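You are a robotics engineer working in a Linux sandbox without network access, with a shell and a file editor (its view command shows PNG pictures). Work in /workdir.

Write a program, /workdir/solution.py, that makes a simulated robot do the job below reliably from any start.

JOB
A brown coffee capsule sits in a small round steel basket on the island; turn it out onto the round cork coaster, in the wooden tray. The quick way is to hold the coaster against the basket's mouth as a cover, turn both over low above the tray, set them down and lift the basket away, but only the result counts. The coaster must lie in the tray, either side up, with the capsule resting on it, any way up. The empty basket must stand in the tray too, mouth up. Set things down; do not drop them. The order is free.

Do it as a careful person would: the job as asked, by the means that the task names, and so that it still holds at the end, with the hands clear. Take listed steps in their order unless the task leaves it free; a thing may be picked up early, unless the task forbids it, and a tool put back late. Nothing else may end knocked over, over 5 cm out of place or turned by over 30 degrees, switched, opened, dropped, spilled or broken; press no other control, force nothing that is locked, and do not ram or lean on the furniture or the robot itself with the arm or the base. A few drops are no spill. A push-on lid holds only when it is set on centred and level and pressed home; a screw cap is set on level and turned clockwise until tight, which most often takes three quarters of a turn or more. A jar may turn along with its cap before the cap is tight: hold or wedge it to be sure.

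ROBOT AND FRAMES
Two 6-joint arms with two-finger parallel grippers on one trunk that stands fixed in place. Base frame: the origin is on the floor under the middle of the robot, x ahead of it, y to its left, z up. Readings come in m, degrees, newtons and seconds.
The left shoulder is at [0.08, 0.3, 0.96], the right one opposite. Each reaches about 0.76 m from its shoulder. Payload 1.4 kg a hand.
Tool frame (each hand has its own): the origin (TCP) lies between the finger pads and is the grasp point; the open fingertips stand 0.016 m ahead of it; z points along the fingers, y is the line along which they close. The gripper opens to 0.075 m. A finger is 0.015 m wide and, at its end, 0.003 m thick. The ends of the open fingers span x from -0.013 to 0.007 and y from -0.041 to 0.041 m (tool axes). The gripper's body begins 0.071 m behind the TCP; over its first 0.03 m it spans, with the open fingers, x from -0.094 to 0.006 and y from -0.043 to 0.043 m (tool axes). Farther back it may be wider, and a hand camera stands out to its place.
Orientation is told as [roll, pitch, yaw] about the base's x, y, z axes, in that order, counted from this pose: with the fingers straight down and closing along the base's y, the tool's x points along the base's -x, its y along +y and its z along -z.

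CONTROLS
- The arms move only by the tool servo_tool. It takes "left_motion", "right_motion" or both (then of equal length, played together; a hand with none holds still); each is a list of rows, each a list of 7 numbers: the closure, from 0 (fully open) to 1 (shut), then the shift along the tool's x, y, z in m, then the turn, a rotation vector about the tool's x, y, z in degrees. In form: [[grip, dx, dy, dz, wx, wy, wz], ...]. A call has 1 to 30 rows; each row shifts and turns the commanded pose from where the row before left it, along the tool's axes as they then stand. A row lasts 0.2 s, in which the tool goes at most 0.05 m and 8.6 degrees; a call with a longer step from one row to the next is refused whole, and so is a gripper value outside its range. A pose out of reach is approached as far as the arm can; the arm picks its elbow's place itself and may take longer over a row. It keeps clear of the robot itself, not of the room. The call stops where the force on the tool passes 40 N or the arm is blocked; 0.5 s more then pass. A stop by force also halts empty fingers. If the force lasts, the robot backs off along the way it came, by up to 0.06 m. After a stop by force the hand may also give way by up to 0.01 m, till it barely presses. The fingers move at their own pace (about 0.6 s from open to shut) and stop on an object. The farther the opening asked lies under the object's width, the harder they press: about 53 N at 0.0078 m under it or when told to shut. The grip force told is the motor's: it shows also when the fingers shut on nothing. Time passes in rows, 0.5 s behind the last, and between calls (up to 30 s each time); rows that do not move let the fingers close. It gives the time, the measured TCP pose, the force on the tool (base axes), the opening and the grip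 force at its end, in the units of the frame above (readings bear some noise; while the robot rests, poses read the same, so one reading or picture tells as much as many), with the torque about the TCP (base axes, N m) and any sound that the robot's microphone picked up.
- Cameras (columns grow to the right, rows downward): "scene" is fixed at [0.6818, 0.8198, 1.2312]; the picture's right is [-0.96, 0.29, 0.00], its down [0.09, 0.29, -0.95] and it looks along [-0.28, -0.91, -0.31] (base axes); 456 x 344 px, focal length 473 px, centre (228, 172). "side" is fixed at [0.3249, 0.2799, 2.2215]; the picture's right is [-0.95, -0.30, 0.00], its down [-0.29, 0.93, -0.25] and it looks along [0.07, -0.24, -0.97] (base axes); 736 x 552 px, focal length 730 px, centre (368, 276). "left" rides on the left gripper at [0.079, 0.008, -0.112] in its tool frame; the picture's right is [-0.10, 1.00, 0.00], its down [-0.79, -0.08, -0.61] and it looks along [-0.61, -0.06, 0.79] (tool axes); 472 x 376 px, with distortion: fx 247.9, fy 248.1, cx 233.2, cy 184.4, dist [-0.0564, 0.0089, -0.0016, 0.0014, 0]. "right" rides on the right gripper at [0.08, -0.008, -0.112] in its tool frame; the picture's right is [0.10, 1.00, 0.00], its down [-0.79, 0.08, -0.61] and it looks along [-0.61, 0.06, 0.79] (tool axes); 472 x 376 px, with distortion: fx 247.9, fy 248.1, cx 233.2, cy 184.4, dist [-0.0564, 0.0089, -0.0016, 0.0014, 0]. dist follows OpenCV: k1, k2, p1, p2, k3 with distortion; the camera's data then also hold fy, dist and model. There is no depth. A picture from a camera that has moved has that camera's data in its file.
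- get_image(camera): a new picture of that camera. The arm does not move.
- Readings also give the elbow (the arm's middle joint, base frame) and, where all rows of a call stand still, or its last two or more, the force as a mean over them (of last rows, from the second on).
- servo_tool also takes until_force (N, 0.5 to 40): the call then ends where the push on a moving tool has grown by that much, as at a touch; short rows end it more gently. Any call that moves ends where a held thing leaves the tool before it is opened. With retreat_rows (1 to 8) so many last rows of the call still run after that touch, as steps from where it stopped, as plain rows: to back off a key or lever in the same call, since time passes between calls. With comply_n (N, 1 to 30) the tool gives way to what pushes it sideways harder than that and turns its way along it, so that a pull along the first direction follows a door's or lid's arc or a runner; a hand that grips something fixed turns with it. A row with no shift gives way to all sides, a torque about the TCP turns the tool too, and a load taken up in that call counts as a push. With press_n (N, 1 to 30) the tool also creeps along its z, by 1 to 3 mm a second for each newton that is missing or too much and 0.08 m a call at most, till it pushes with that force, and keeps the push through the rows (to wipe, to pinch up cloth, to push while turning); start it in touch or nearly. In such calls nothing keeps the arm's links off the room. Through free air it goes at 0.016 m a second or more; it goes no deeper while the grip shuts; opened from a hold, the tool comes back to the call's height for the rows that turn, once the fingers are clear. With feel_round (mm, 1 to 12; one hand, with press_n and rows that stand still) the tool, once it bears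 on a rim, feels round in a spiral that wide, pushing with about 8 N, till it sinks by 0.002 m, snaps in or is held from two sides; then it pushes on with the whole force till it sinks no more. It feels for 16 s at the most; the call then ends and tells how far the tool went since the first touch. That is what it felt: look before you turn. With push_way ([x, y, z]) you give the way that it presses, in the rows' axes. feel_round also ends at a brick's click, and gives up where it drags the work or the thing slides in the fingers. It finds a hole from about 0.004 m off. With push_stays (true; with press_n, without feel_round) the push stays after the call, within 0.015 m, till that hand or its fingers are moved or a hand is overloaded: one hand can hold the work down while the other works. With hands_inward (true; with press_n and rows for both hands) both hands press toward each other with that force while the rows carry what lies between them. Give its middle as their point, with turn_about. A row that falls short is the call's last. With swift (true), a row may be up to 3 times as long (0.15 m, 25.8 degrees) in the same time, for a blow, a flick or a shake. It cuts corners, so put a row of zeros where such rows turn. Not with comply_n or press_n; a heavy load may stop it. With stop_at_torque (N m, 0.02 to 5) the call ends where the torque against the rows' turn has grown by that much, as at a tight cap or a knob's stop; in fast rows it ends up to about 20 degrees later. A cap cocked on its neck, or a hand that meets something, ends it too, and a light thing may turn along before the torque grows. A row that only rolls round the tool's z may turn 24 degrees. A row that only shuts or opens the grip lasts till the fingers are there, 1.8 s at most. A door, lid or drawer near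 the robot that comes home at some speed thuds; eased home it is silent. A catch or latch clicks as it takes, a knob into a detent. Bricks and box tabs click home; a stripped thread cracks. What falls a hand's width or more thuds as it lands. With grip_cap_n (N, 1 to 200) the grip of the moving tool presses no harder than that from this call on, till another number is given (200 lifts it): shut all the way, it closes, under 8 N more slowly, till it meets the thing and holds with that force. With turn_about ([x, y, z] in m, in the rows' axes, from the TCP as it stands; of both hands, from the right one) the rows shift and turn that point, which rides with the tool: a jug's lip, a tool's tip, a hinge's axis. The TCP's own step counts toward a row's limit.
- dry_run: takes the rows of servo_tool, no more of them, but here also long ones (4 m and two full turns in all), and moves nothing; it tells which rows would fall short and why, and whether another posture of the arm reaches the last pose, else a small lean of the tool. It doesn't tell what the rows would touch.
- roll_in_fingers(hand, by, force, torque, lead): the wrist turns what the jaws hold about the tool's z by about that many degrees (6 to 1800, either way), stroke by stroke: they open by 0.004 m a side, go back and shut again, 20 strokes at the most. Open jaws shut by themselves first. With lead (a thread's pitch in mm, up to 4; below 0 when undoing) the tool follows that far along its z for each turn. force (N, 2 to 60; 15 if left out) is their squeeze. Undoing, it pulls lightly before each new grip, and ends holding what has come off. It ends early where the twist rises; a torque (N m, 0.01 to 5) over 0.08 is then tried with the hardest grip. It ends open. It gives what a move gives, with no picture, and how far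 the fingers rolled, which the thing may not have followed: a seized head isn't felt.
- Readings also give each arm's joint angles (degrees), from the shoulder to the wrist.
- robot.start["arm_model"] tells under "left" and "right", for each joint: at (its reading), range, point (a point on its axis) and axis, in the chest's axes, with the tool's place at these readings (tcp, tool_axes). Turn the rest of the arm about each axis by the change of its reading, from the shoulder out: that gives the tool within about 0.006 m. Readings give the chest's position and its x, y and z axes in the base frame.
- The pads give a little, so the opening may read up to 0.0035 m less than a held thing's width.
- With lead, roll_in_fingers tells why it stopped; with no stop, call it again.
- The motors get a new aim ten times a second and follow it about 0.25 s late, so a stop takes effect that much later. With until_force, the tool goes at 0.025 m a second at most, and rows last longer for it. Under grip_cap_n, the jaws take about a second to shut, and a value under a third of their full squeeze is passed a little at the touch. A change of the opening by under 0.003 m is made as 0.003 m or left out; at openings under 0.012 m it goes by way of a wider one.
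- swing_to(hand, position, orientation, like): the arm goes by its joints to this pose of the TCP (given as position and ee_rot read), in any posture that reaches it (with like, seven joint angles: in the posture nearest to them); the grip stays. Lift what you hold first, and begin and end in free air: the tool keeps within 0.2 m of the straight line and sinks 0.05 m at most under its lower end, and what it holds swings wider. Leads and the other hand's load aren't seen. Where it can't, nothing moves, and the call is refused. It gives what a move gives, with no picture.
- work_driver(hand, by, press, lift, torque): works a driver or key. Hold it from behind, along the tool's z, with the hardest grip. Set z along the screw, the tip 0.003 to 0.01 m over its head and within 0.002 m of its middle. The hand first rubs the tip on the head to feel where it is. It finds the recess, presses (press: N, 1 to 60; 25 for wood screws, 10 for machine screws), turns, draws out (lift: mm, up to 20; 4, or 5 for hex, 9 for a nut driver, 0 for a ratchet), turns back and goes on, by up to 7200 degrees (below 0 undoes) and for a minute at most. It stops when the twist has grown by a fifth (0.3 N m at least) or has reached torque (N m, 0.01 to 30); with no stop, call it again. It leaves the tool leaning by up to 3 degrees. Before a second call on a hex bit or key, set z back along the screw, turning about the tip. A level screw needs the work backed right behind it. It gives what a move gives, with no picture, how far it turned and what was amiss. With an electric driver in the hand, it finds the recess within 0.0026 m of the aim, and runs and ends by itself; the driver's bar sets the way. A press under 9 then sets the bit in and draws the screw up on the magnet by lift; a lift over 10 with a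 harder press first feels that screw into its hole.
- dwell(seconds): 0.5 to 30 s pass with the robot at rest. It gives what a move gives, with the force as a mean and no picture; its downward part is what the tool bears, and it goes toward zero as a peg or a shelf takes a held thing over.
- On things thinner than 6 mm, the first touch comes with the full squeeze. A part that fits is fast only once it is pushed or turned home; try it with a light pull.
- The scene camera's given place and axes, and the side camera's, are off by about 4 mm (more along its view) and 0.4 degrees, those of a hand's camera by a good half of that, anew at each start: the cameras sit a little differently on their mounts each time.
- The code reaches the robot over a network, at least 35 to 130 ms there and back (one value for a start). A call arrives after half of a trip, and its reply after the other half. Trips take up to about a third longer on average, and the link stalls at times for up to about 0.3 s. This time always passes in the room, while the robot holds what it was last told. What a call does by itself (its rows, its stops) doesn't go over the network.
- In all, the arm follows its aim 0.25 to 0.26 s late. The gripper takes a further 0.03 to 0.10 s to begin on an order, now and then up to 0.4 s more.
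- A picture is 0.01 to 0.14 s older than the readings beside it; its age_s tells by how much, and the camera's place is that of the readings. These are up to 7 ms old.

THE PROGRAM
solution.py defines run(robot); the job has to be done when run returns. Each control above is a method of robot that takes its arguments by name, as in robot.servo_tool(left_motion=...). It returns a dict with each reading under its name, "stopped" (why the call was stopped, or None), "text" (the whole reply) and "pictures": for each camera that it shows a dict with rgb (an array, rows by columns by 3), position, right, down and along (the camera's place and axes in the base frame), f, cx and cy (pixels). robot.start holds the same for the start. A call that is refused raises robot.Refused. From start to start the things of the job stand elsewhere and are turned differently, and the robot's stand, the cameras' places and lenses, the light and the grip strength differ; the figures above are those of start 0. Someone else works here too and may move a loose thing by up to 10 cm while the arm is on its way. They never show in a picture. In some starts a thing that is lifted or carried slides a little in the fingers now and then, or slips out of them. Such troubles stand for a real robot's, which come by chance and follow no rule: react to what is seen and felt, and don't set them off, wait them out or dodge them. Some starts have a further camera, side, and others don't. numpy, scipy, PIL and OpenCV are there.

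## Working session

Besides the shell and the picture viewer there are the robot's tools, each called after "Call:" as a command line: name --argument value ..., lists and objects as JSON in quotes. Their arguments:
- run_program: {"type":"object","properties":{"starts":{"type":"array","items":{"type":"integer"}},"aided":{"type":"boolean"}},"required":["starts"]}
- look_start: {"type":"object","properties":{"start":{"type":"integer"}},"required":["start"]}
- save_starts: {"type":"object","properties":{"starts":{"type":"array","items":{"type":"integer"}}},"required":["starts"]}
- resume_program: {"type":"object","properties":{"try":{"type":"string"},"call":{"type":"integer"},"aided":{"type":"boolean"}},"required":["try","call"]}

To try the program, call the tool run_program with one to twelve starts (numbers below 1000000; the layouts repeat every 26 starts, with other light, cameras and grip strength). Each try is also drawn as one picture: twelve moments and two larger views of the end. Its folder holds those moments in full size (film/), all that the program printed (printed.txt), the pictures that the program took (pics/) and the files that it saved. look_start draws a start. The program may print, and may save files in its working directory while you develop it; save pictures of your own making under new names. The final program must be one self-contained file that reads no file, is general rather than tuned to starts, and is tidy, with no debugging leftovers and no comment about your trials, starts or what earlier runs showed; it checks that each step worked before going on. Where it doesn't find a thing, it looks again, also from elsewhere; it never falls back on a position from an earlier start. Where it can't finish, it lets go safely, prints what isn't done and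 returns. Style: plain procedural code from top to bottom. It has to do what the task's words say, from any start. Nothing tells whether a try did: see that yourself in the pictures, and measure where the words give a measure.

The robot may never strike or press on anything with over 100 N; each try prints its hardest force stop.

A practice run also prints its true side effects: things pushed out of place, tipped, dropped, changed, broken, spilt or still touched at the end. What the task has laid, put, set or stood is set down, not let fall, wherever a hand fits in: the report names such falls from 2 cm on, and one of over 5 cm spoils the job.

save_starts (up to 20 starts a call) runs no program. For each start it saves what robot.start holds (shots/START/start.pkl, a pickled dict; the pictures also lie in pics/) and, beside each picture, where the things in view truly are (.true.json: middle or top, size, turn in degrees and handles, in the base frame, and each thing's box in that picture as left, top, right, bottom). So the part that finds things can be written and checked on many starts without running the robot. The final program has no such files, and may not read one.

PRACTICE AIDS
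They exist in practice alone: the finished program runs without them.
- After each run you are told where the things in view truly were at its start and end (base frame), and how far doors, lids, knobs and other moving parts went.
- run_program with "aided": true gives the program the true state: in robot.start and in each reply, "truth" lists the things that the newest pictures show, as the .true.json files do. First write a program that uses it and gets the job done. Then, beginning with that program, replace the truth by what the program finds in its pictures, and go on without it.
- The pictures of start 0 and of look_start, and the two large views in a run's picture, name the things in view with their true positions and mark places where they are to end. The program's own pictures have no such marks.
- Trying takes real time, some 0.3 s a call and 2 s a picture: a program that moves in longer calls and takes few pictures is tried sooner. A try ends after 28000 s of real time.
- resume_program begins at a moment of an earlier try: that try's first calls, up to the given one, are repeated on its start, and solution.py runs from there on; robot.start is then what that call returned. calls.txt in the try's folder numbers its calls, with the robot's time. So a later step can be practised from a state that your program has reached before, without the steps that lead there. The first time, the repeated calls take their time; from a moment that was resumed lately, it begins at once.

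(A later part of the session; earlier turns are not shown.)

View /workdir/v/031_start223606.png

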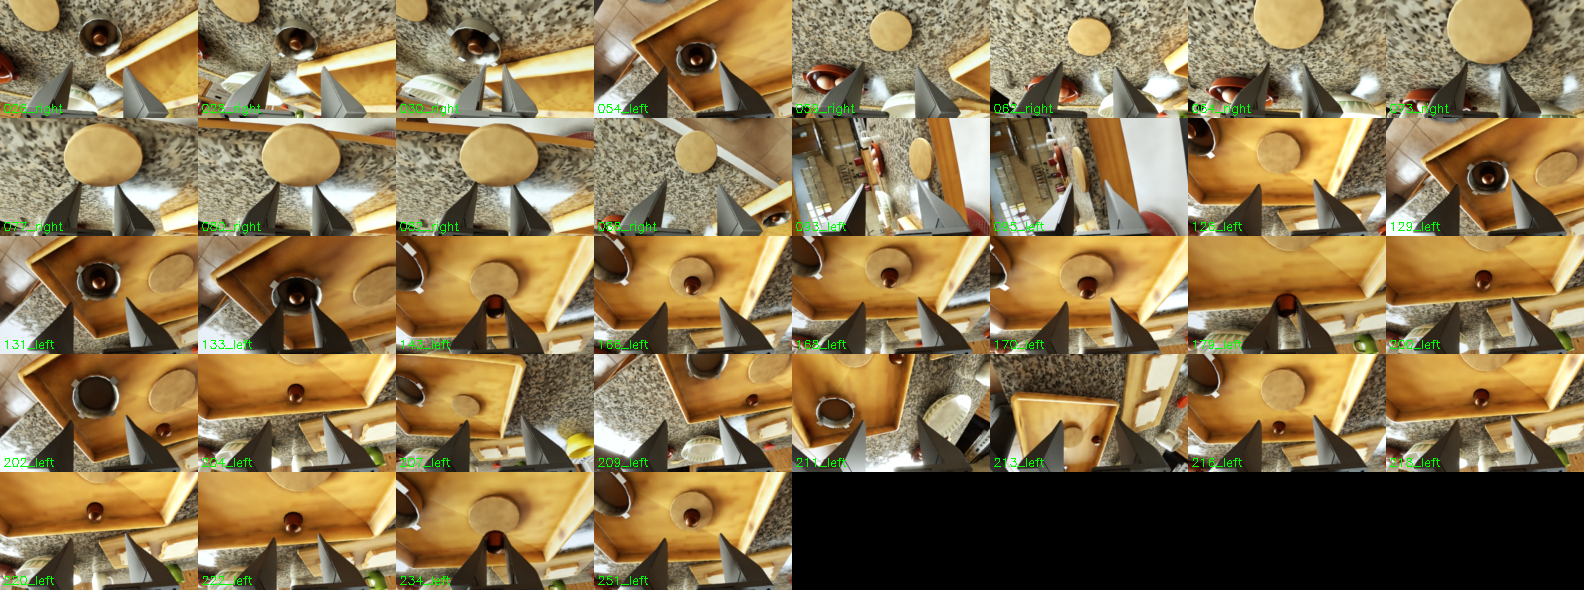

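View /workdir/v/031_start466920.png

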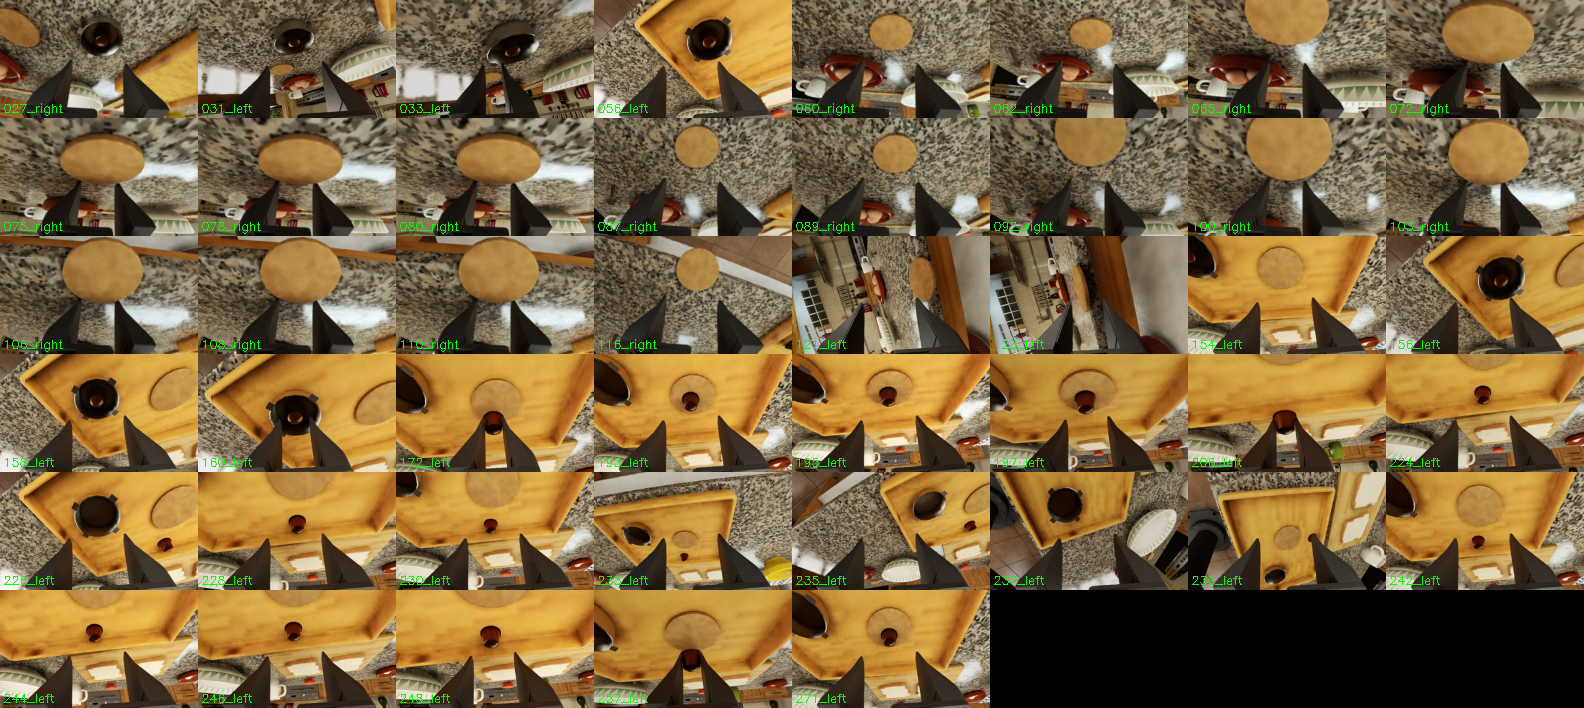

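```bash
cd /workdir && cmp solution.py final_029.py && wc -l solution.py && cat src/d_steps.py
```

```text
1095 solution.py


# ---------------------------------------------------------------- looking round

def rise(hand, height=HOVER):
    """Take the tool up to a height, drawing it back on the way if the arm's reach needs that."""
    if true_pose(hand)[0][2] < height - 0.01:
        place, axes = true_aim(hand)
        ways = [(height - place[2]) * UP - back * heading(azimuth_from(hand, place)) for back in np.arange(5) * 0.012]
        nudge(hand, next((way for way in ways if plan(hand, place + way, axes) is not None), ways[0]))
    return true_pose(hand)[0][2] > height - 0.03


def park(hand):
    place = np.array([0.24, SIDE[hand] * 0.52, 1.04])
    if apart(true_pose(hand)[0], place) > 0.04:
        rise(hand)
        travel(hand, place, attitude(SIDE[hand] * 45, 20))


def go(hand, place, axes):
    """Bring an empty hand to a pose above the things, with the other hand out of its way."""
    park("left" if hand == "right" else "right")
    if not rise(hand):
        return False
    if state["grip"][hand] > 0:
        set_opening(hand, OPENING)
    return travel(hand, place, axes)


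def over(target, axes):
    """A place above the things from which the hand's camera shows a target in front of the fingertips."""
    return target - axes[:, 2] * max(0.08, (HOVER - target[2]) / -axes[2, 2]) - 0.015 * axes[:, 0]


def look_from(hand, place, axes):
    return [look(hand)] if go(hand, place, axes) else []


def look_at(target):
    """A picture of a place, by the hand that gets the steepest view of it."""
    target = at_height(target, TRAY_FLOOR + 0.015)
    for lean in range(5, 46, 5):
        for hand in sorted(SIDE, key=lambda h: abs(azimuth_from(h, target))):
            axes = attitude(azimuth_from(hand, target), lean)
            if reachable(hand, [over(target, axes)], axes):
                return look_from(hand, over(target, axes), axes)
    return []


def survey_poses(hand, higher=0.0):
    """Four poses from which a hand's camera shows its half of the island."""
    side = SIDE[hand]
    return [(np.array([x, side * y, 1.05 + higher]), attitude(-side * azimuth, lean, side * spin))
            for x, y, azimuth, lean, spin in ((0.36, 0.33, 0, 14, 0), (0.38, 0.08, 20, 18, 0),
                                              (0.45, 0.16, 20, 26, 70), (0.45, 0.38, -5, 20, 90))]


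def survey(higher):
    """Map the island from both hands and find its edge, the tray and the things."""
    views = []
    for hand in SIDE:
        rise(hand, 1.0)
    for hand in SIDE:
        views += [take_picture(hand) for pose in survey_poses(hand, higher) if travel(hand, *pose)]
        park(hand)
    build_map(views)
    state["edge"] = find_edge([view for view in views if view["hand"] == "right" and view["place"][0] > 0.35])
    state["tray"] = find_tray(views)
    if state["edge"] is None or state["tray"] is None:
        return False
    state["at"].update(basket=find_basket(views), coaster=find_coaster(views), capsule=None)
    return True


def locate(thing):
    """Look for a thing where it was last seen, and else all over the tray and the island."""
    finder, last, found = FINDERS[thing], state["at"][thing], None
    if last is not None:
        found = finder(look_at(last), last)
        if found is not None and apart(found, last) > 0.05:
            found = finder(look_at(found), found)
    for hand in sorted(SIDE, key=lambda h: last is not None and SIDE[h] * last[1] < 0):
        if found is None:
            views = [view for pose in survey_poses(hand) for view in look_from(hand, *pose)]
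            if hand == "left":
                state["tray"] = find_tray(views) or state["tray"]
            found = finder(views)
            if found is not None:
                found = finder(look_at(found), found)
    state["at"][thing] = found
    DEBUG_found(thing)
    return found


def look_again(hand, thing):
    """Look at a thing from where the hand is and note its place. How far that is from the last one."""
    last = state["at"][thing]
    found = FINDERS[thing]([look(hand)], last)
    DEBUG("still", thing, None if found is None else found - last)
    if found is None:
        return np.inf
    state["at"][thing] = found
    DEBUG_found(thing)
    return apart(found, last)


def tray_spot(wanted, margin, other, clearance):
    """The place on the tray's floor, nearest to a wanted one, that keeps off the walls and off another thing."""
    spots = level_grid(state["tray"][0] - 0.2, state["tray"][0] + 0.2, 0.005, TRAY_FLOOR)
    score = -distance_from(spots, wanted)
    if state["at"][other] is not None:
        score -= 10 * np.maximum(clearance - distance_from(spots, state["at"][other]), 0)
    return best_cell(spots, np.where(inside_tray(spots) > margin, score, np.nan))[0]


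# ---------------------------------------------------------------- taking and leaving

def come_over(hand, thing, axes, offset, opening):
    """Bring the tool just above its place at a thing, looking twice on the way. That place, or None."""
    if not (go(hand, over(state["at"][thing] + 0.015 * UP, axes), axes) and look_again(hand, thing) < 0.025):
        return None
    above = state["at"][thing] + offset + 0.033 * UP
    if not (move(hand, above, axes, opening=opening) and look_again(hand, thing) < 0.012):
        return None
    settle(hand, state["at"][thing] + offset + 0.033 * UP, 0.002)
    return state["at"][thing] + offset


def grasp(hand, thing, axes, offset, opening, force):
    """Lower the open fingers round a thing and shut them. False if they do not hold it."""
    place = come_over(hand, thing, axes, offset, opening)
    if place is None or not (move(hand, place, axes, step=0.008) and settle(hand, place)):
        return False
    DEBUG_snap(hand, thing + " around")
    set_opening(hand, 0.0, grip_cap_n=force)
    DEBUG_snap(hand, thing + " gripped")
    return holding(hand)


def holding(hand):
    return state["grip"][hand] == 1 and width(hand) > 0.0009


def carry(hand, thing, axes, goal, goal_axes, height):
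    """Lift the tool to a height and take it across to above a goal."""
    return (move(hand, at_height(true_pose(hand)[0], height + 0.006), axes, step=0.008) and DEBUG_snap(hand, thing + " lifted")
            and move(hand, at_height(goal, height), goal_axes, step=0.015) and DEBUG_snap(hand, thing + " carried"))


def lower(hand, goal, axes):
    """Bring the tool right above a goal and nearly down to it."""
    above = at_height(goal, true_aim(hand)[0][2])
    return move(hand, above, axes, step=0.015) and move(hand, goal + 0.008 * UP, axes, step=0.008)


def let_go(hand, thing, opening):
    """Set down what the fingers hold, open them and draw them up."""
    if state["grip"][hand] == 1:
        state["at"][thing] = true_pose(hand)[0]
    if holding(hand):
        feel(hand, -UP, (TOP + 0.015) * UP)
    DEBUG_snap(hand, thing + " down")
    set_opening(hand, max(opening, width(hand)))
    rise(hand)


# ---------------------------------------------------------------- the basket

def wall_grip(hand, azimuth, lean):
    """The tool's axes, and its offset from the basket, with the fingers astride the wall on the other hand's side."""
    axes = turn(np.radians(SIDE[hand] * BASKET_SLOPE) * heading(azimuth)) @ attitude(azimuth, lean)
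    wall = (BASKET_R - 0.0035) * heading(azimuth - SIDE[hand] * 90)
    return axes, wall + 0.006 * np.sin(np.radians(lean)) * heading(azimuth) + 0.011 * UP - axes @ TIP


def plan_basket(foot):
    """The hand, a spot in the tray, and the grips for taking the basket between two lugs and for setting it there.

    The hand that leans least keeps its camera best off the tray; one that keeps missing gives way to the other."""
    choices = [(hand, margin, lean) for lean in range(10, 46, 5) for hand, margin in (("right", 0.068), ("left", 0.08))]
    for hand, margin, lean in sorted(choices, key=lambda choice: state["misses"][choice[0]] // 2):
        spot = tray_spot(np.array([0.0, -0.4, 0.0]), margin, "coaster", 0.12)
        grips = wall_grip(hand, -SIDE[hand] * 40, lean), wall_grip(hand, azimuth_from(hand, spot), lean)
        if all(reachable(hand, [place + offset + z * UP for z in (-0.01, 0.07)], axes)
               for place, (axes, offset) in zip((foot, spot), grips)):
            return hand, spot, grips
    return None


def carry_basket():
    """Set the basket, with the capsule in it, into the tray's nearest corner."""
    way = plan_basket(state["at"]["basket"])
    if way is None:
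        return
    hand, spot, ((axes, offset), (goal_axes, goal_offset)) = way
    DEBUG("basket by", hand, np.degrees(np.arccos(-axes[2, 2])))
    if not grasp(hand, "basket", axes, offset, 0.024, 200):
        state["misses"][hand] += 1
    elif carry(hand, "basket", axes, spot + goal_offset, goal_axes, TRAY_RIM + 0.016 + offset[2]):
        lower(hand, spot + goal_offset, goal_axes)
    let_go(hand, "basket", 0.024)
    state["at"]["capsule"] = state["at"]["basket"]


# ---------------------------------------------------------------- the coaster

def plan_pull(hand, foot, goal):
    """The tool's axes, its offset from the coaster, its opening and the goal of a pull, or None.

    Two upright fingertips go behind the rim. Leaning, or shut and turned sideways, they reach farther but may ride
    up on it, so such a pull is kept short."""
    way = heading(bearing(goal - foot))
    nearer = foot + min(apart(goal, foot), 0.09) * way
    for spin, opening, behind, end, leans in ((0, 0.049, 0.055, goal, (20, 10, 0)),
                                              (0, 0.049, 0.055, nearer, (20, 25, 10, 30, 0, 35, 40, 45)),
                                              (-90, 0.0, 0.06, nearer, (20, 30, 10, 40, 0, 45))):
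        for lean in leans:
            axes = attitude(bearing(-way), lean, spin)
            offset = -behind * way - axes @ TIP
            places = [p + offset + z * UP for p in (foot, end) for z in (0, 0.035)]
            if (inside_tray(foot - behind * way) < -0.045 and reachable(hand, places, axes)
                    and plan(hand, over(foot + 0.015 * UP, axes), axes) is not None):
                DEBUG("plan", spin, lean, end is goal)
                return axes, offset, opening, end
    return None


def fingertips(hand):
    place, axes = true_pose(hand)
    return at_height(place + axes @ TIP, TOP)


def draw(hand, way, goal):
    """Draw the fingertips, bearing lightly on the top, till the coaster is at the goal or is not seen before them."""
    pulled = nudge(hand, -0.004 * UP) and nudge(hand, ((goal - state["at"]["coaster"]) @ way + 0.004) * way, step=0.008)
    for _ in range(10):
        state["at"]["coaster"] = fingertips(hand) + COASTER_R * way
        if not (pulled and look_again(hand, "coaster") < 0.025):
            break
        distance = min((goal - state["at"]["coaster"]) @ way, (goal - fingertips(hand)) @ way - 0.025)
        DEBUG("left", distance)
        pulled = distance > 0.002 and nudge(hand, max(0.85 * distance, 0.003) * way, step=0.004)
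    nudge(hand, true_pose(hand)[0] - true_aim(hand)[0] - 0.01 * way, step=0.01)


def pull_coaster(goal):
    """Bring the fingertips down behind the coaster and draw it toward a place. False if that is out of reach."""
    hand, way = "right", heading(bearing(goal - state["at"]["coaster"]))
    pull = plan_pull(hand, state["at"]["coaster"], goal)
    if pull is None:
        return False
    axes, offset, opening, goal = pull
    first = come_over(hand, "coaster", axes, offset, opening)
    if (first is not None and move(hand, first + 0.005 * UP, axes, step=0.008) and feel(hand, -UP, first)
            and look_again(hand, "coaster") < 0.012):
        DEBUG("pull", opening == 0)
        draw(hand, way, goal)
    rise(hand)
    return True


def coaster_to_edge():
    """Draw the coaster partly over the island's edge, where the left hand can take it by its faces."""
    for _ in range(8):
        foot, inward = state["at"]["coaster"], state["edge"][1]
        if foot is None or inside_tray(foot) > 0:
            return False
        if inside_edge(foot) < 0.018:
            return True
        goals = [foot + (0.0135 - inside_edge(foot)) * inward]
        lane = np.array([foot[0], np.clip(foot[1], *PINCH_LANE), TOP])
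        if apart(lane, foot) > 0.03 and inside_edge(foot) > COASTER_R:
            goals.insert(0, lane + (0.06 - inside_edge(lane)) * inward)
        if not any(pull_coaster(goal) for goal in goals):
            return False
        locate("coaster")
    return False


def sideways(azimuth, dip):
    """Tool axes with the fingers one above the other, dipping by an angle."""
    return attitude(azimuth, 90 - dip, -90)


def lower_tip(axes, opening):
    return axes @ (TIP - [0, np.sign(axes[2, 1]) * opening / 2, 0])


def sight_coaster(hand, within):
    """Correct the hand's reading by where its camera shows the coaster. False if it is not seen near its place."""
    view, foot = look(hand), state["at"]["coaster"]
    ray = (foot - view["place"]) / norm(foot - view["place"])
    level = heading(bearing(ray) + 90)
    seen, score = fit_outline([view], "wood", foot, circle(COASTER_R), (0, COASTER_H),
                              within * np.array([level, np.cross(ray, level)]))
    DEBUG("sight", seen - foot, score)
    state["rest"][hand][:3] += foot - seen
    return score > 0.2 and norm(foot - seen) < within


def pinch_coaster(hand, azimuth):
    """Take the coaster's overhang by its faces. How far its middle then lies beyond the fingertips, or None."""
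    foot, inward, dip, opening, under = state["at"]["coaster"], state["edge"][1], 20, 0.045, 0.018
    ahead, axes = heading(azimuth), sideways(azimuth, dip)
    short = (inside_edge(foot) + 0.002 + 0.01 * abs(np.cross(ahead, inward)[2])) / (ahead @ inward)
    place = foot - short * ahead - under * UP - lower_tip(axes, opening)
    start = place - 0.045 * ahead
    if not (go(hand, at_height(foot + [0.0, 0.12, 0.0], 1.02), attitude(azimuth, 45, -45))
            and travel(hand, at_height(start, HOVER), axes) and sight_coaster(hand, 0.018)
            and move(hand, start, axes, opening=opening) and sight_coaster(hand, 0.012)):
        return None
    felt = (move(hand, start, axes) and move(hand, place - 0.005 * ahead, axes, step=0.006)
            and feel(hand, inward, place) and nudge(hand, -0.004 * inward))
    missing = place - true_pose(hand)[0]
    DEBUG("missing", felt, missing, inside_edge(foot))
    if not felt or norm(missing) > 0.02:
        nudge(hand, -0.05 * ahead, step=0.01)
        return None
    DEBUG_snap(hand, "coaster around")
    scoop = under + (COASTER_R + short) * np.sin(np.radians(dip)) - (opening - COASTER_H) / 2 * np.cos(np.radians(dip))
    nudge(hand, (scoop + 0.007) * UP, step=0.005)
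    nudge(hand, 0.003 * UP, step=0.0005, opening=0.0, grip_cap_n=200)
    set_opening(hand, 0.0)
    DEBUG_snap(hand, "coaster gripped")
    return short if holding(hand) else None


def lay_coaster(hand, azimuth, short):
    """Carry the pinched coaster into the tray, lay its far rim on the floor and draw the fingers from under it."""
    def hold(far_rim, toward, tilt):
        return far_rim - sideways(toward, tilt) @ (TIP + (COASTER_R + short) * UP), sideways(toward, tilt)

    spot = tray_spot(state["tray"][0] + [0.02, 0.05, 0.0], 0.075, "basket", 0.13)
    toward, crossing = azimuth_from(hand, spot), TRAY_RIM + 0.02
    inboard = state["at"]["coaster"] + 0.11 * state["edge"][1] + [0.0, 0.02, 0.0]
    far_rim = spot + COASTER_R * heading(toward)
    if (move(hand, *hold(at_height(inboard, TOP + 0.022), azimuth, 26), step=0.015) and DEBUG_snap(hand, "coaster inboard")
            and move(hand, *hold(at_height(inboard, crossing + 0.005), azimuth, 26), step=0.015)
            and move(hand, *hold(at_height(far_rim, crossing), toward, 28), step=0.025) and DEBUG_snap(hand, "coaster carried")
            and move(hand, *hold(far_rim + 0.002 * UP, toward, 36), step=0.008) and DEBUG_snap(hand, "coaster laid")):
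        state["at"]["coaster"] = spot
        ahead, axes = heading(toward), sideways(toward, 45)
        set_opening(hand, 0.02)
        move(hand, spot - (short + 0.003) * ahead + 0.004 * UP - lower_tip(axes, 0.04), axes, opening=0.04, step=0.005)
        nudge(hand, -0.035 * ahead, step=0.005)


def carry_coaster():
    if not coaster_to_edge():
        return
    hand, foot = "left", state["at"]["coaster"]
    azimuths = [a for a in (-30, -35, -40, -45) if reachable(
        hand, [at_height(foot - back * heading(a), z) for back, z in ((0.02, TOP), (0.08, TOP), (0.08, HOVER))],
        sideways(a, 20))]
    short = pinch_coaster(hand, azimuths[0]) if azimuths else None
    if short is not None:
        lay_coaster(hand, azimuths[0], short)
    let_go(hand, "coaster", 0.04)


# ---------------------------------------------------------------- the capsule

def plan_capsule(hand, foot, goal):
    """The tool's axes for taking the capsule, with the fingers clear of the basket's wall, and for setting it down."""
    toward, basket = azimuth_from(hand, foot), state["at"]["basket"]
    off_centre = 0.007 < apart(foot, basket) < BASKET_R
    twist = (bearing(foot - basket) - toward + 90) % 180 - 90 if off_centre else 0.0
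    for share in (1.0, 0.6, 0.0):
        for lean in range(10, 46, 5):
            axes = attitude(toward + share * twist, lean), attitude(azimuth_from(hand, goal), lean)
            if all(reachable(hand, [p + z * UP for z in (0.015, 0.08)], a) for p, a in zip((foot, goal), axes)):
                return axes
    return None


def carry_capsule():
    """Lift the capsule out of the basket, or from where else it lies, and set it on the coaster."""
    hand, foot, basket = "left", state["at"]["capsule"], state["at"]["basket"]
    way = plan_capsule(hand, foot, state["at"]["coaster"])
    if way is None:
        return
    (axes, offset), (goal_axes, goal_offset) = ((a, 0.016 * UP - a @ (TIP - 0.007 * UP)) for a in way)
    opening = 0.04 if apart(foot, basket) < 0.08 else 0.055
    if 0.012 < apart(foot, basket) < BASKET_R:
        opening, offset = 0.036, offset + min(apart(foot, basket) - 0.012, 0.006) * heading(bearing(basket - foot))
    goal_offset = goal_offset + COASTER_H * UP
    height = (TRAY_FLOOR + BASKET_H if inside_tray(foot) > 0 else TRAY_RIM) + 0.012 + offset[2]
    if (grasp(hand, "capsule", axes, offset, opening, 6)
            and carry(hand, "capsule", axes, state["at"]["coaster"] + goal_offset, goal_axes, height)):
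        look_again(hand, "coaster")
        lower(hand, state["at"]["coaster"] + goal_offset, goal_axes)
    let_go(hand, "capsule", 0.044)


# ---------------------------------------------------------------- the job

STEPS = {"basket": carry_basket, "coaster": carry_coaster, "capsule": carry_capsule}
GOALS = {"basket": "stand in the tray", "coaster": "lie in the tray", "capsule": "rest on the coaster"}


def is_done(thing):
    foot, coaster = state["at"][thing], state["at"]["coaster"]
    if thing == "capsule":
        return foot is not None and coaster is not None and apart(foot, coaster) < 0.025
    return foot is not None and inside_tray(foot) > 0.03


def achieve(thing):
    """Look where a thing is and carry it, again and again, till it is seen in its place."""
    locate(thing)
    for _ in range(5):
        if state["at"][thing] is None or is_done(thing):
            break
        DEBUG("carry", thing)
        STEPS[thing]()
        locate(thing)
    return is_done(thing)


def run(robot):
    set_up(robot)
    DEBUG_start()
    undone = list(STEPS)
    if survey(0.0) or survey(0.03):
        for _ in range(2):
            undone = list(STEPS)
            while undone and achieve(undone[0]):
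                undone.pop(0)
    for hand in SIDE:
        park(hand)
    for thing in undone:
        print(f"Not done: the {thing} was not seen to {GOALS[thing]}.")
```

```bash
cd /workdir && cat src/c_find.py
```

```text
# ---------------------------------------------------------------- finding the things

def from_above(views, name, grid):
    """One shade of the pictures laid out on a level grid, and where any of them shows it."""
    total, weight = np.zeros(grid.shape[:2]), np.zeros(grid.shape[:2])
    for view in views:
        pixels, size = project(view, grid), np.maximum(pixel_size(view, grid), 0.001)
        share = (sample(view["free"], pixels) > 0.9) * (size < 0.007) / size ** 2
        total += share * sample(view[name], pixels)
        weight += share
    return total / np.maximum(weight, 1.0), (weight > 0).astype(float)


def area_mean(layer, shape, least=0.4):
    """The mean of a laid-out shade over a shape round each cell; nan where too little of the shape is seen."""
    kernel = shape / shape.sum()
    total, seen = (cv2.filter2D(part, -1, kernel, borderType=cv2.BORDER_CONSTANT) for part in layer)
    return np.where(seen > least, total / np.maximum(seen, 1e-6), np.nan)


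def ring(inner, outer):
    steps = np.arange(-int(outer / CELL), int(outer / CELL) + 1) * CELL
    distance = np.hypot(steps[:, None], steps)
    return (distance >= inner) & (distance <= outer)


def best_cell(grid, score):
    score = np.nan_to_num(score, nan=-9.0)
    index = np.unravel_index(np.argmax(score), score.shape)
    return grid[index], float(score[index])


def circle(radius):
    normals = np.array([heading(a) for a in np.arange(0, 360, 6)])
    return radius * normals, normals


def rectangle(half, yaw):
    sides = [(half[i] * heading(yaw + a) + t * half[1 - i] * heading(yaw + a + 90), heading(yaw + a))
             for i, a in ((0, 0), (1, 90), (0, 180), (1, 270)) for t in np.linspace(-0.85, 0.85, 16)]
    return tuple(np.array(sides).transpose(1, 0, 2))


def fit_outline(views, name, foot, outline, heights, spans, sign=1):
    """Shift an upright thing's outline, within the spans, to where a shade falls most across it.

    The heights are those of the outline where it faces the camera and where it faces away.
    With sign -1 the shade is to rise, with 0 to change either way."""
    points, normals = outline
    steps = np.stack(np.meshgrid(*[np.linspace(-1, 1, 9)] * len(spans)), -1).reshape(-1, len(spans)) @ spans
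    for scale in (1.0, 0.45, 0.2, 0.08):
        feet, total, count = foot + scale * steps, 0.0, np.full(len(steps), 1e-9)
        for view in views:
            rim = points + np.where(((view["place"] - foot - points) * normals).sum(1) > 0, *heights)[:, None] * UP
            along = project(view, foot + rim + 0.001 * np.cross(UP, normals)) - project(view, foot + rim)
            across = along[:, ::-1] * [-1, 1] / np.maximum(np.linalg.norm(along, axis=1, keepdims=True), 1e-6)
            distance = np.linalg.norm(foot + rim - view["place"], axis=1)
            gap = np.maximum(0.25 * scale * norm(spans[0]) * view["lens"][0, 0] / distance, 1.3)
            pixels = project(view, feet[:, None] + rim)
            inner, outer = pixels - gap[:, None] * across, pixels + gap[:, None] * across
            share = (sample(view["free"], inner) * sample(view["free"], outer) > 0.9) / distance ** 4
            fall = sample(view[name], inner) - sample(view[name], outer)
            if sign == 0:
                fall = np.minimum(np.abs(fall + np.roll(fall, 1, 1) + np.roll(fall, -1, 1)) / 3, 0.6)
            total, count = total + (sign or 1) * (fall * share).sum(1), count + share.sum(1)
        foot, score = best_cell(feet, total / np.maximum(count, 0.8 * count.max()))
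    return foot, score


def find_tray(views):
    """The tray's middle and the bearing of its short side, or None."""
    cell = 0.005
    grid = level_grid(WORK_LOW - 0.15, WORK_HIGH + 0.15, cell, TRAY_RIM - 0.01)
    wood = from_above(views, "wood", grid)
    around = level_grid([-0.27, -0.27], [0.271, 0.271], cell, 0.0)
    within = ((grid[..., :2] > WORK_LOW) & (grid[..., :2] < WORK_HIGH - 0.07)).all(-1)
    found = []
    for yaw in range(-90, 90, 3):
        beyond = (np.abs(around @ np.array([heading(yaw), heading(yaw + 90)]).T) - TRAY_OUTER).max(-1)
        score = area_mean(wood, beyond < -0.005) - area_mean(wood, (beyond > 0.008) & (beyond < 0.03), 0.25)
        found.append((*best_cell(grid, np.where(within, score, np.nan)), yaw))
    centre, score, yaw = max(found, key=lambda item: item[1])
    DEBUG("tray", centre, score, yaw)
    if score < 0.45:
        return None
    fits = [(*fit_outline(views, "wood", at_height(centre, TOP), rectangle(TRAY_OUTER, a), (0, TRAY_RIM - TOP),
                          0.018 * LEVEL), a)
            for a in yaw + np.arange(-4, 4.1, 1.0)]
    centre, _, yaw = max(fits, key=lambda item: item[1])
    return centre, yaw


def inside_tray(points):
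    """How far points lie inside the tray's inner walls; below 0 if they are outside."""
    centre, yaw = state["tray"]
    return (TRAY_INNER - np.abs((points - centre) @ np.array([heading(yaw), heading(yaw + 90)]).T)).min(-1)


def inside_edge(points):
    point, inward = state["edge"]
    return (points - point) @ inward


def distance_from(grid, place):
    return np.linalg.norm((grid - place)[..., :2], axis=-1)


def search_grid(z, near):
    """A level grid over the work area or round a place, and which of its cells are to be searched."""
    if near is None:
        grid = level_grid(WORK_LOW - 0.05, WORK_HIGH + 0.07, CELL, z)
        return grid, (inside_edge(grid) > -0.005) & (grid[..., 0] < WORK_HIGH[0])
    grid = level_grid(near - 0.19, near + 0.19, CELL, z)
    return grid, (inside_edge(grid) > -0.005) & (distance_from(grid, near) < 0.115)


def find_coaster(views, near=None):
    """The middle of the coaster's underside, or None."""
    grid, possible = search_grid(TOP + COASTER_H, near)
    wood = from_above(views, "wood", grid)
    score = area_mean(wood, ring(0.02, 0.04), 0.25) - area_mean(wood, ring(0.047, 0.06), 0.25)
    centre, score = best_cell(grid, np.where(possible & (inside_tray(grid) < -0.04), score, np.nan))
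    foot, edge = fit_outline(views, "wood", at_height(centre, TOP), circle(COASTER_R), (0, COASTER_H), 0.009 * LEVEL)
    DEBUG("coaster island", centre, score, edge)
    if score > 0.76 and edge > 0.25:
        return foot
    grid, possible = search_grid(TRAY_FLOOR + COASTER_H, near)
    yellow, light = from_above(views, "yellow", grid), from_above(views, "light", grid)
    disc, around = ring(0.028, 0.04), ring(0.046, 0.054)
    possible &= (inside_tray(grid) > 0.03) & (area_mean(yellow, disc, 0.5) > 0.2)
    possible &= area_mean(light, disc) > area_mean(light, around) - 0.3
    if state["at"].get("basket") is not None:
        possible &= distance_from(grid, state["at"]["basket"]) > 0.06
    centre, score = best_cell(grid, np.where(possible, area_mean(yellow, around) - area_mean(yellow, disc), np.nan))
    foot, edge = fit_outline(views, "yellow", at_height(centre, TRAY_FLOOR), circle(COASTER_R), (0, COASTER_H),
                             0.012 * LEVEL, -1)
    DEBUG("coaster tray", centre, score, edge)
    return foot if score > 0.12 and edge > 0.1 else None


def find_basket(views, near=None):
    """The middle of the basket's underside, or None."""
    mouth = circle(BASKET_R - 0.001), (BASKET_H, BASKET_H), 0.012 * LEVEL
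    grid, possible = search_grid(TRAY_FLOOR + BASKET_H, near)
    yellow, light = from_above(views, "yellow", grid), from_above(views, "light", grid)
    possible &= inside_tray(grid) > 0.02
    possible &= area_mean(light, ring(0.016, 0.033), 0.5) < area_mean(light, ring(0.047, 0.06)) - 0.4
    score = area_mean(yellow, ring(0.047, 0.06)) - area_mean(yellow, ring(0.028, 0.037), 0.5)
    centre, score = best_cell(grid, np.where(possible, score, np.nan))
    DEBUG("basket tray", centre, score)
    if score > 0.25:
        return fit_outline(views, "yellow", at_height(centre, TRAY_FLOOR), *mouth, -1)[0]
    grid, possible = search_grid(TOP + BASKET_H / 2, near)
    possible &= (inside_tray(grid) < -0.03) & (inside_edge(grid) > 0.01)
    light, rust = from_above(views, "light", grid), from_above(views, "rust", grid)
    granite = np.median(np.r_[light[0][possible & (light[1] > 0)], 0.0])
    score = (np.minimum(area_mean(light, ring(0.055, 0.075)), granite) - area_mean(light, ring(0, 0.034), 0.5)
             - 4 * np.abs(area_mean(rust, ring(0.055, 0.07))))
    centre, score = best_cell(grid, np.where(possible, score, np.nan))
    DEBUG("basket island", centre, score)
    if score < 0.6:
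        return None
    away = heading(bearing(centre - views[0]["place"]))
    foot, edge = max((fit_outline(views, "light", at_height(centre + shift * away, TOP), *mouth, 0)
                      for shift in (-0.012, 0.004, 0.02, 0.036)), key=lambda fit: fit[1])
    DEBUG("basket fits", foot, edge)
    return foot if edge > 0.3 else None


def level_under(place):
    """The height of what a small thing at this place rests on."""
    coaster = state["at"].get("coaster")
    if coaster is not None and apart(place, coaster) < COASTER_R:
        return coaster[2] + COASTER_H
    return TRAY_FLOOR if inside_tray(place) > 0 else TOP


def find_capsule(views, near=None):
    """The middle of the capsule's underside, or None. If it is in the basket, the basket's place is noted too."""
    basket = find_basket(views, near)
    if basket is not None:
        grid = search_grid(basket[2] + BASKET_FLOOR + CAPSULE_H, basket)[0]
        red = from_above(views, "red", grid)
        top, around = area_mean(red, ring(0, 0.009), 0.8), area_mean(red, ring(0.018, 0.026))
        possible = (distance_from(grid, basket) < 0.026) & (top > 0.42)
        centre, score = best_cell(grid, np.where(possible, top - around, np.nan))
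        DEBUG("capsule basket", centre, score)
        if score > 0.21:
            state["at"]["basket"] = basket
            return fit_outline(views, "glow", centre - CAPSULE_H * UP, circle(CAPSULE_TOP_R), (CAPSULE_H, CAPSULE_H),
                               0.01 * LEVEL)[0]
    grid, possible = search_grid(TRAY_FLOOR + 0.019, near)
    rust = from_above(views, "rust", grid)
    score = area_mean(rust, ring(0, 0.012), 0.8) - 4 * np.maximum(area_mean(rust, ring(0.035, 0.06)), 0)
    centre, score = best_cell(grid, np.where(possible, score, np.nan))
    DEBUG("capsule", centre, score)
    if score < 0.27:
        return None
    return fit_outline(views, "rust", at_height(centre, level_under(centre)), circle(CAPSULE_R), (0.004, CAPSULE_H),
                       0.015 * LEVEL)[0]


FINDERS = {"basket": find_basket, "coaster": find_coaster, "capsule": find_capsule}


def find_edge(views):
    """A point of the island's near edge and the direction inward, from where the granite's speckles end."""
    cell, found = 0.001, []
    grid = level_grid([WORK_LOW[0] - 0.03, -0.42], [WORK_LOW[0] + 0.27, 0.0], cell, TOP)
    middle = grid[0, :, 1].mean()
    rough, seen = np.zeros(grid.shape[:2]), np.zeros(grid.shape[:2])
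    for view in views:
        light, shown = from_above([view], "light", grid)
        shown = shown * (pixel_size(view, grid) < 0.003) * (cv2.blur(from_above([view], "wood", grid)[0], (9, 9)) < 0.6)
        shown = cv2.erode(shown, np.ones((1, 7), np.uint8))
        rough += shown * np.minimum(np.abs(np.roll(light, 2, 1) - np.roll(light, -2, 1)), 0.2)
        seen += shown
    for slope in np.arange(-0.09, 0.091, 0.006):
        shear = np.array([[1, 0, 0], [slope, 1, -slope * grid.shape[1] / 2]])
        sums = [cv2.warpAffine(part, shear, grid.shape[1::-1], flags=cv2.INTER_LINEAR | cv2.WARP_INVERSE_MAP).sum(1)
                for part in (rough, seen)]
        band = np.convolve(sums[0], np.ones(8), "valid") / np.maximum(np.convolve(sums[1], np.ones(8), "valid"), 1e-6)
        band[np.convolve(sums[1], np.ones(8), "valid") < 400] = np.nan
        rise = np.nan_to_num(band[8:] - band[:-8], nan=-1.0)
        found.append((rise.max(), grid[0, 0, 0] + (np.argmax(rise) + 7.5) * cell, slope))
    rise, x, slope = max(found)
    DEBUG("edge", rise, x, slope)
    return (np.array([x - 0.002, middle, 0.0]), heading(-np.degrees(slope))) if rise > 0.03 else None
```

```bash
cd /workdir && cat src/a_motion.py
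```

```text
"""Put the basket and the coaster into the tray, and the capsule from the basket onto the coaster.

The hands' cameras map the granite first. Every later picture is placed on that map, which corrects the readings
of the soft arms. A "read" pose is one as the robot tells it, a "true" pose is one on the map.
"""
import cv2
import numpy as np
from scipy.optimize import least_squares
from scipy.spatial.transform import Rotation

# Sizes of the furniture and the things (m).
TOP = 0.875
TRAY_OUTER, TRAY_INNER = np.array([0.135, 0.18]), np.array([0.12, 0.165])
TRAY_FLOOR, TRAY_RIM = TOP + 0.009, TOP + 0.04
COASTER_R, COASTER_H = 0.042, 0.007
BASKET_R, BASKET_H, BASKET_FLOOR, BASKET_SLOPE = 0.039, 0.027, 0.004, 8.0
CAPSULE_R, CAPSULE_TOP_R, CAPSULE_H = 0.015, 0.0115, 0.026

# The grippers.
OPENING, TIP = 0.075, np.array([-0.003, 0.0, 0.016])
HOVER = TOP + 0.095
WRIST_BEND = np.radians(80)
FINGERS_DOWN = np.diag([-1.0, 1.0, -1.0])
UP, LEVEL = np.eye(3)[2], np.eye(3)[:2]
SIDE = {"left": 1, "right": -1}

# The part of the island that the arms can work on, and the stretch of y where the left hand can lie nearly level.
WORK_LOW, WORK_HIGH = np.array([0.25, -0.5]), np.array([0.72, 0.55])
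PINCH_LANE = (-0.215, -0.135)

# How far the joints' readings may be off, and a single pose beyond that (radians, m).
JOINT_SPREAD = np.radians([0.6, 0.6, 0.6, 1.8, 1.8, 1.8])
POSE_SPREAD = np.array([0.0025, 0.0025, 0.0025, 0.008, 0.008, 0.008])

# The cell of the grids on which things are searched.
CELL = 0.002

state = {}


# ---------------------------------------------------------------- geometry

def norm(v):
    return float(np.linalg.norm(v))


def heading(degrees):
    a = np.radians(degrees)
    return np.array([np.cos(a), np.sin(a), 0.0])


def bearing(v):
    return float(np.degrees(np.arctan2(v[1], v[0])))


def apart(a, b):
    return norm((a - b)[:2])


def at_height(p, z):
    return np.array([p[0], p[1], z])


def turn(rotvec):
    return Rotation.from_rotvec(rotvec).as_matrix()


def rotvec(matrix):
    return Rotation.from_matrix(matrix).as_rotvec()


def attitude(azimuth, lean, spin=0.0):
    """Tool axes with the fingers leaning from straight down toward an azimuth, then spun about themselves."""
    return (Rotation.from_euler("ZY", [azimuth, -lean], degrees=True).as_matrix()
            @ FINGERS_DOWN @ turn(np.radians(spin) * UP))


# ---------------------------------------------------------------- arm model

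def forward(hand, angles):
    """Tool place, tool axes and Jacobian at these joint angles (radians)."""
    arm = state["arms"][hand]
    rot, shift, axes, points = np.eye(3), state["chest"].copy(), [], []
    for axis, point, change in zip(arm["axis"], arm["point"], angles - arm["at"]):
        axes.append(rot @ axis)
        points.append(shift + rot @ point)
        step = cv2.Rodrigues(axis * change)[0]
        shift, rot = shift + rot @ (point - step @ point), rot @ step
    place, axes = shift + rot @ arm["tcp"], np.array(axes)
    return place, rot @ arm["tool"], np.hstack([np.cross(axes, place - np.array(points)), 0.2 * axes]).T


def solve_arm(hand, place, axes):
    """Joint angles for a read pose, and whether they reach it with some room to spare."""
    arm = state["arms"][hand]
    angles = np.radians([0.0, 30.0, 90.0, 20.0, 90.0, 0.0])
    angles[0] = np.radians(azimuth_from(hand, place)) * arm["axis"][0][2]
    for _ in range(40):
        p, r, jac = forward(hand, angles)
        error = np.r_[place - p, 0.2 * rotvec(axes @ r.T)]
        if norm(error) < 2e-4:
            return angles, True
        step = np.linalg.solve(jac.T @ jac + 1e-4 * np.eye(6), jac.T @ error)
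        angles = np.clip(angles + step * min(1.0, 0.5 / max(norm(step), 1e-9)), arm["low"], arm["high"])
    return angles, False


def azimuth_from(hand, place):
    return bearing(place - state["chest"] - state["arms"][hand]["point"][0])


def expected_error(hand, jacobian):
    """How far the joints' offsets put the tool from its reading: a shift and a turn about the TCP."""
    return jacobian @ state["offsets"][hand] / [1, 1, 1, 0.2, 0.2, 0.2]


def error_at(hand, angles):
    return expected_error(hand, forward(hand, angles)[2]) + state["rest"][hand]


def plan(hand, place, axes):
    """The joint angles and the read pose that bring the tool to a true pose, or None if it is out of reach."""
    error = error_at(hand, solve_arm(hand, place, axes)[0])
    pose = place - error[:3], turn(-error[3:]) @ axes
    angles, reached = solve_arm(hand, *pose)
    return (angles, pose) if reached else None


def reachable(hand, places, axes):
    """Whether the hand gets to all these places with reach to spare and its wrist well short of the joint's end."""
    plans = (plan(hand, place + 0.006 * heading(azimuth_from(hand, place)), axes) for place in places)
    return all(goal is not None and goal[0][3] < WRIST_BEND for goal in plans)


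def set_up(robot):
    start = robot.start
    state.clear()
    state.update(robot=robot, reading=start, chest=np.array(start["chest position"]), arms={}, aim={}, grip={},
                 offsets={}, rest={}, granite={}, map=[], at={}, misses=dict.fromkeys(SIDE, 0))
    for hand in SIDE:
        model = start["arm_model"][hand]
        used = [i for i, axis in enumerate(model["axis"]) if norm(axis) > 0.5]
        limits = np.array(model["range"])[used] + [2.0, -2.0]
        limits[2, 0] = 15.0
        state["arms"][hand] = {
            "axis": [np.array(model["axis"][i]) / norm(model["axis"][i]) for i in used],
            "point": np.array(model["point"])[used], "at": np.radians(model["at"])[used], "used": used,
            "low": np.radians(limits[:, 0]), "high": np.radians(limits[:, 1]),
            "tcp": np.array(model["tcp"]), "tool": Rotation.from_matrix(np.array(model["tool_axes"]).T).as_matrix()}
        state["aim"][hand], state["grip"][hand] = read_pose(hand), 0.0
        state["offsets"][hand], state["rest"][hand], state["granite"][hand] = np.zeros(6), np.zeros(6), np.zeros(2)


# ---------------------------------------------------------------- motion

def read_pose(hand):
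    reading = state["reading"]
    axes = Rotation.from_euler("xyz", reading[hand + "_ee_rot"], degrees=True).as_matrix() @ FINGERS_DOWN
    return np.array(reading[hand + "_position"]), axes


def joint_angles(hand):
    return np.radians(state["reading"][hand + "_joint angles"])[state["arms"][hand]["used"]]


def width(hand):
    return state["reading"][hand + "_width"]


def corrected(hand, pose):
    error = error_at(hand, joint_angles(hand))
    return pose[0] + error[:3], turn(error[3:]) @ pose[1]


def true_pose(hand):
    return corrected(hand, read_pose(hand))


def true_aim(hand):
    return corrected(hand, state["aim"][hand])


def stay(hand):
    """Make the pose that the tool has got to the commanded one, so that later rows start from a known pose."""
    reading, state["aim"][hand] = state["reading"], read_pose(hand)
    try:
        state["reading"] = state["robot"].swing_to(
            hand=hand, position=reading[hand + "_position"], orientation=reading[hand + "_ee_rot"],
            like=reading[hand + "_joint angles"])
    except state["robot"].Refused:
        pass


def play(hand, poses, grips=None, **options):
    """Send the hand through read poses, one a row. False if it was stopped or fell short."""
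    grips = [state["grip"][hand]] * len(poses) if grips is None else grips
    for first in range(0, len(poses), 30):
        place, axes = state["aim"][hand]
        rows = []
        for (p, r), grip in zip(poses[first:first + 30], grips[first:first + 30]):
            rows.append([float(v) for v in (grip, *(axes.T @ (p - place)), *np.degrees(rotvec(axes.T @ r)))])
            place, axes = p, r
        try:
            state["reading"] = state["robot"].servo_tool(**{hand + "_motion": rows}, **options)
        except state["robot"].Refused:
            return False
        state["aim"][hand], state["grip"][hand] = (place, axes), rows[-1][0]
        DEBUG_move(hand)
        short = "out of reach" in state["reading"]["text"] or norm(read_pose(hand)[0] - place) > 0.035
        if state["reading"]["stopped"] or short:
            stay(hand)
            DEBUG("STAY", hand)
            return False
    return True


def glide(hand, place, axes, step=0.02, opening=None, **options):
    """Straight line to a read pose; the fingers go to an opening meanwhile."""
    p0, r0 = state["aim"][hand]
    swing = rotvec(axes @ r0.T)
    count = max(1, np.ceil(norm(place - p0) / step), np.ceil(np.degrees(norm(swing)) / min(7.0, 400 * step)))
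    shares = np.linspace(0, 1, int(count) + 1)[1:]
    first = state["grip"][hand]
    last = first if opening is None else np.clip(1 - opening / OPENING, 0, 1)
    return play(hand, [(p0 + (place - p0) * t, turn(swing * t) @ r0) for t in shares],
                list(np.clip(first + (last - first) * shares, 0, 1)), **options)


def move(hand, place, axes, **options):
    """Straight line to a true pose."""
    goal = plan(hand, place, axes)
    return goal is not None and glide(hand, *goal[1], **options)


def nudge(hand, shift, **options):
    place, axes = state["aim"][hand]
    return glide(hand, place + shift, axes, **options)


def set_opening(hand, opening, **options):
    return nudge(hand, np.zeros(3), opening=opening, **options)


def settle(hand, place, within=0.0015):
    """Take up the lag of the soft joints till the tool stands at a true place."""
    for _ in range(3):
        lag = place - true_pose(hand)[0]
        if norm(lag) < within:
            break
        lead = true_aim(hand)[0] - place
        nudge(hand, np.clip(lead + 0.8 * lag, -0.012, 0.012) - lead, step=0.006)
    return norm(place - true_pose(hand)[0]) < 0.007


def feel(hand, way, expected):
    """Advance the tool in small steps till it no longer follows. False if it meets nothing near the expected place."""
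    reached = [read_pose(hand)[0] @ way]
    while (true_pose(hand)[0] - expected) @ way < 0.015 and nudge(hand, 0.003 * way):
        reached.append(read_pose(hand)[0] @ way)
        lead = state["aim"][hand][0] @ way - reached[-1]
        if len(reached) > 2 and (reached[-1] - reached[-3] < 0.0015 and lead > 0.008 or lead > 0.018):
            return nudge(hand, (0.003 - lead) * way)
    return False


def travel(hand, place, axes):
    """Free move by the joints, for a hand that is clear above the things."""
    state["rest"][hand] = np.zeros(6)
    goal = plan(hand, place, axes)
    if goal is None:
        return False
    now, floor = joint_angles(hand), min(read_pose(hand)[0][2], goal[1][0][2])
    path = [forward(hand, now + (goal[0] - now) * t)[:2] for t in np.linspace(0, 1, 151)[1:-1]]
    path = [(at_height(p, max(p[2], floor)), r) for p, r in path] + [goal[1]]
    poses = [state["aim"][hand]]
    for pose, following in zip(path, path[1:]):
        if norm(following[0] - poses[-1][0]) > 0.04 or np.degrees(norm(rotvec(following[1] @ poses[-1][1].T))) > 7.5:
            poses.append(pose)
    return play(hand, poses[1:] + path[-1:])
```

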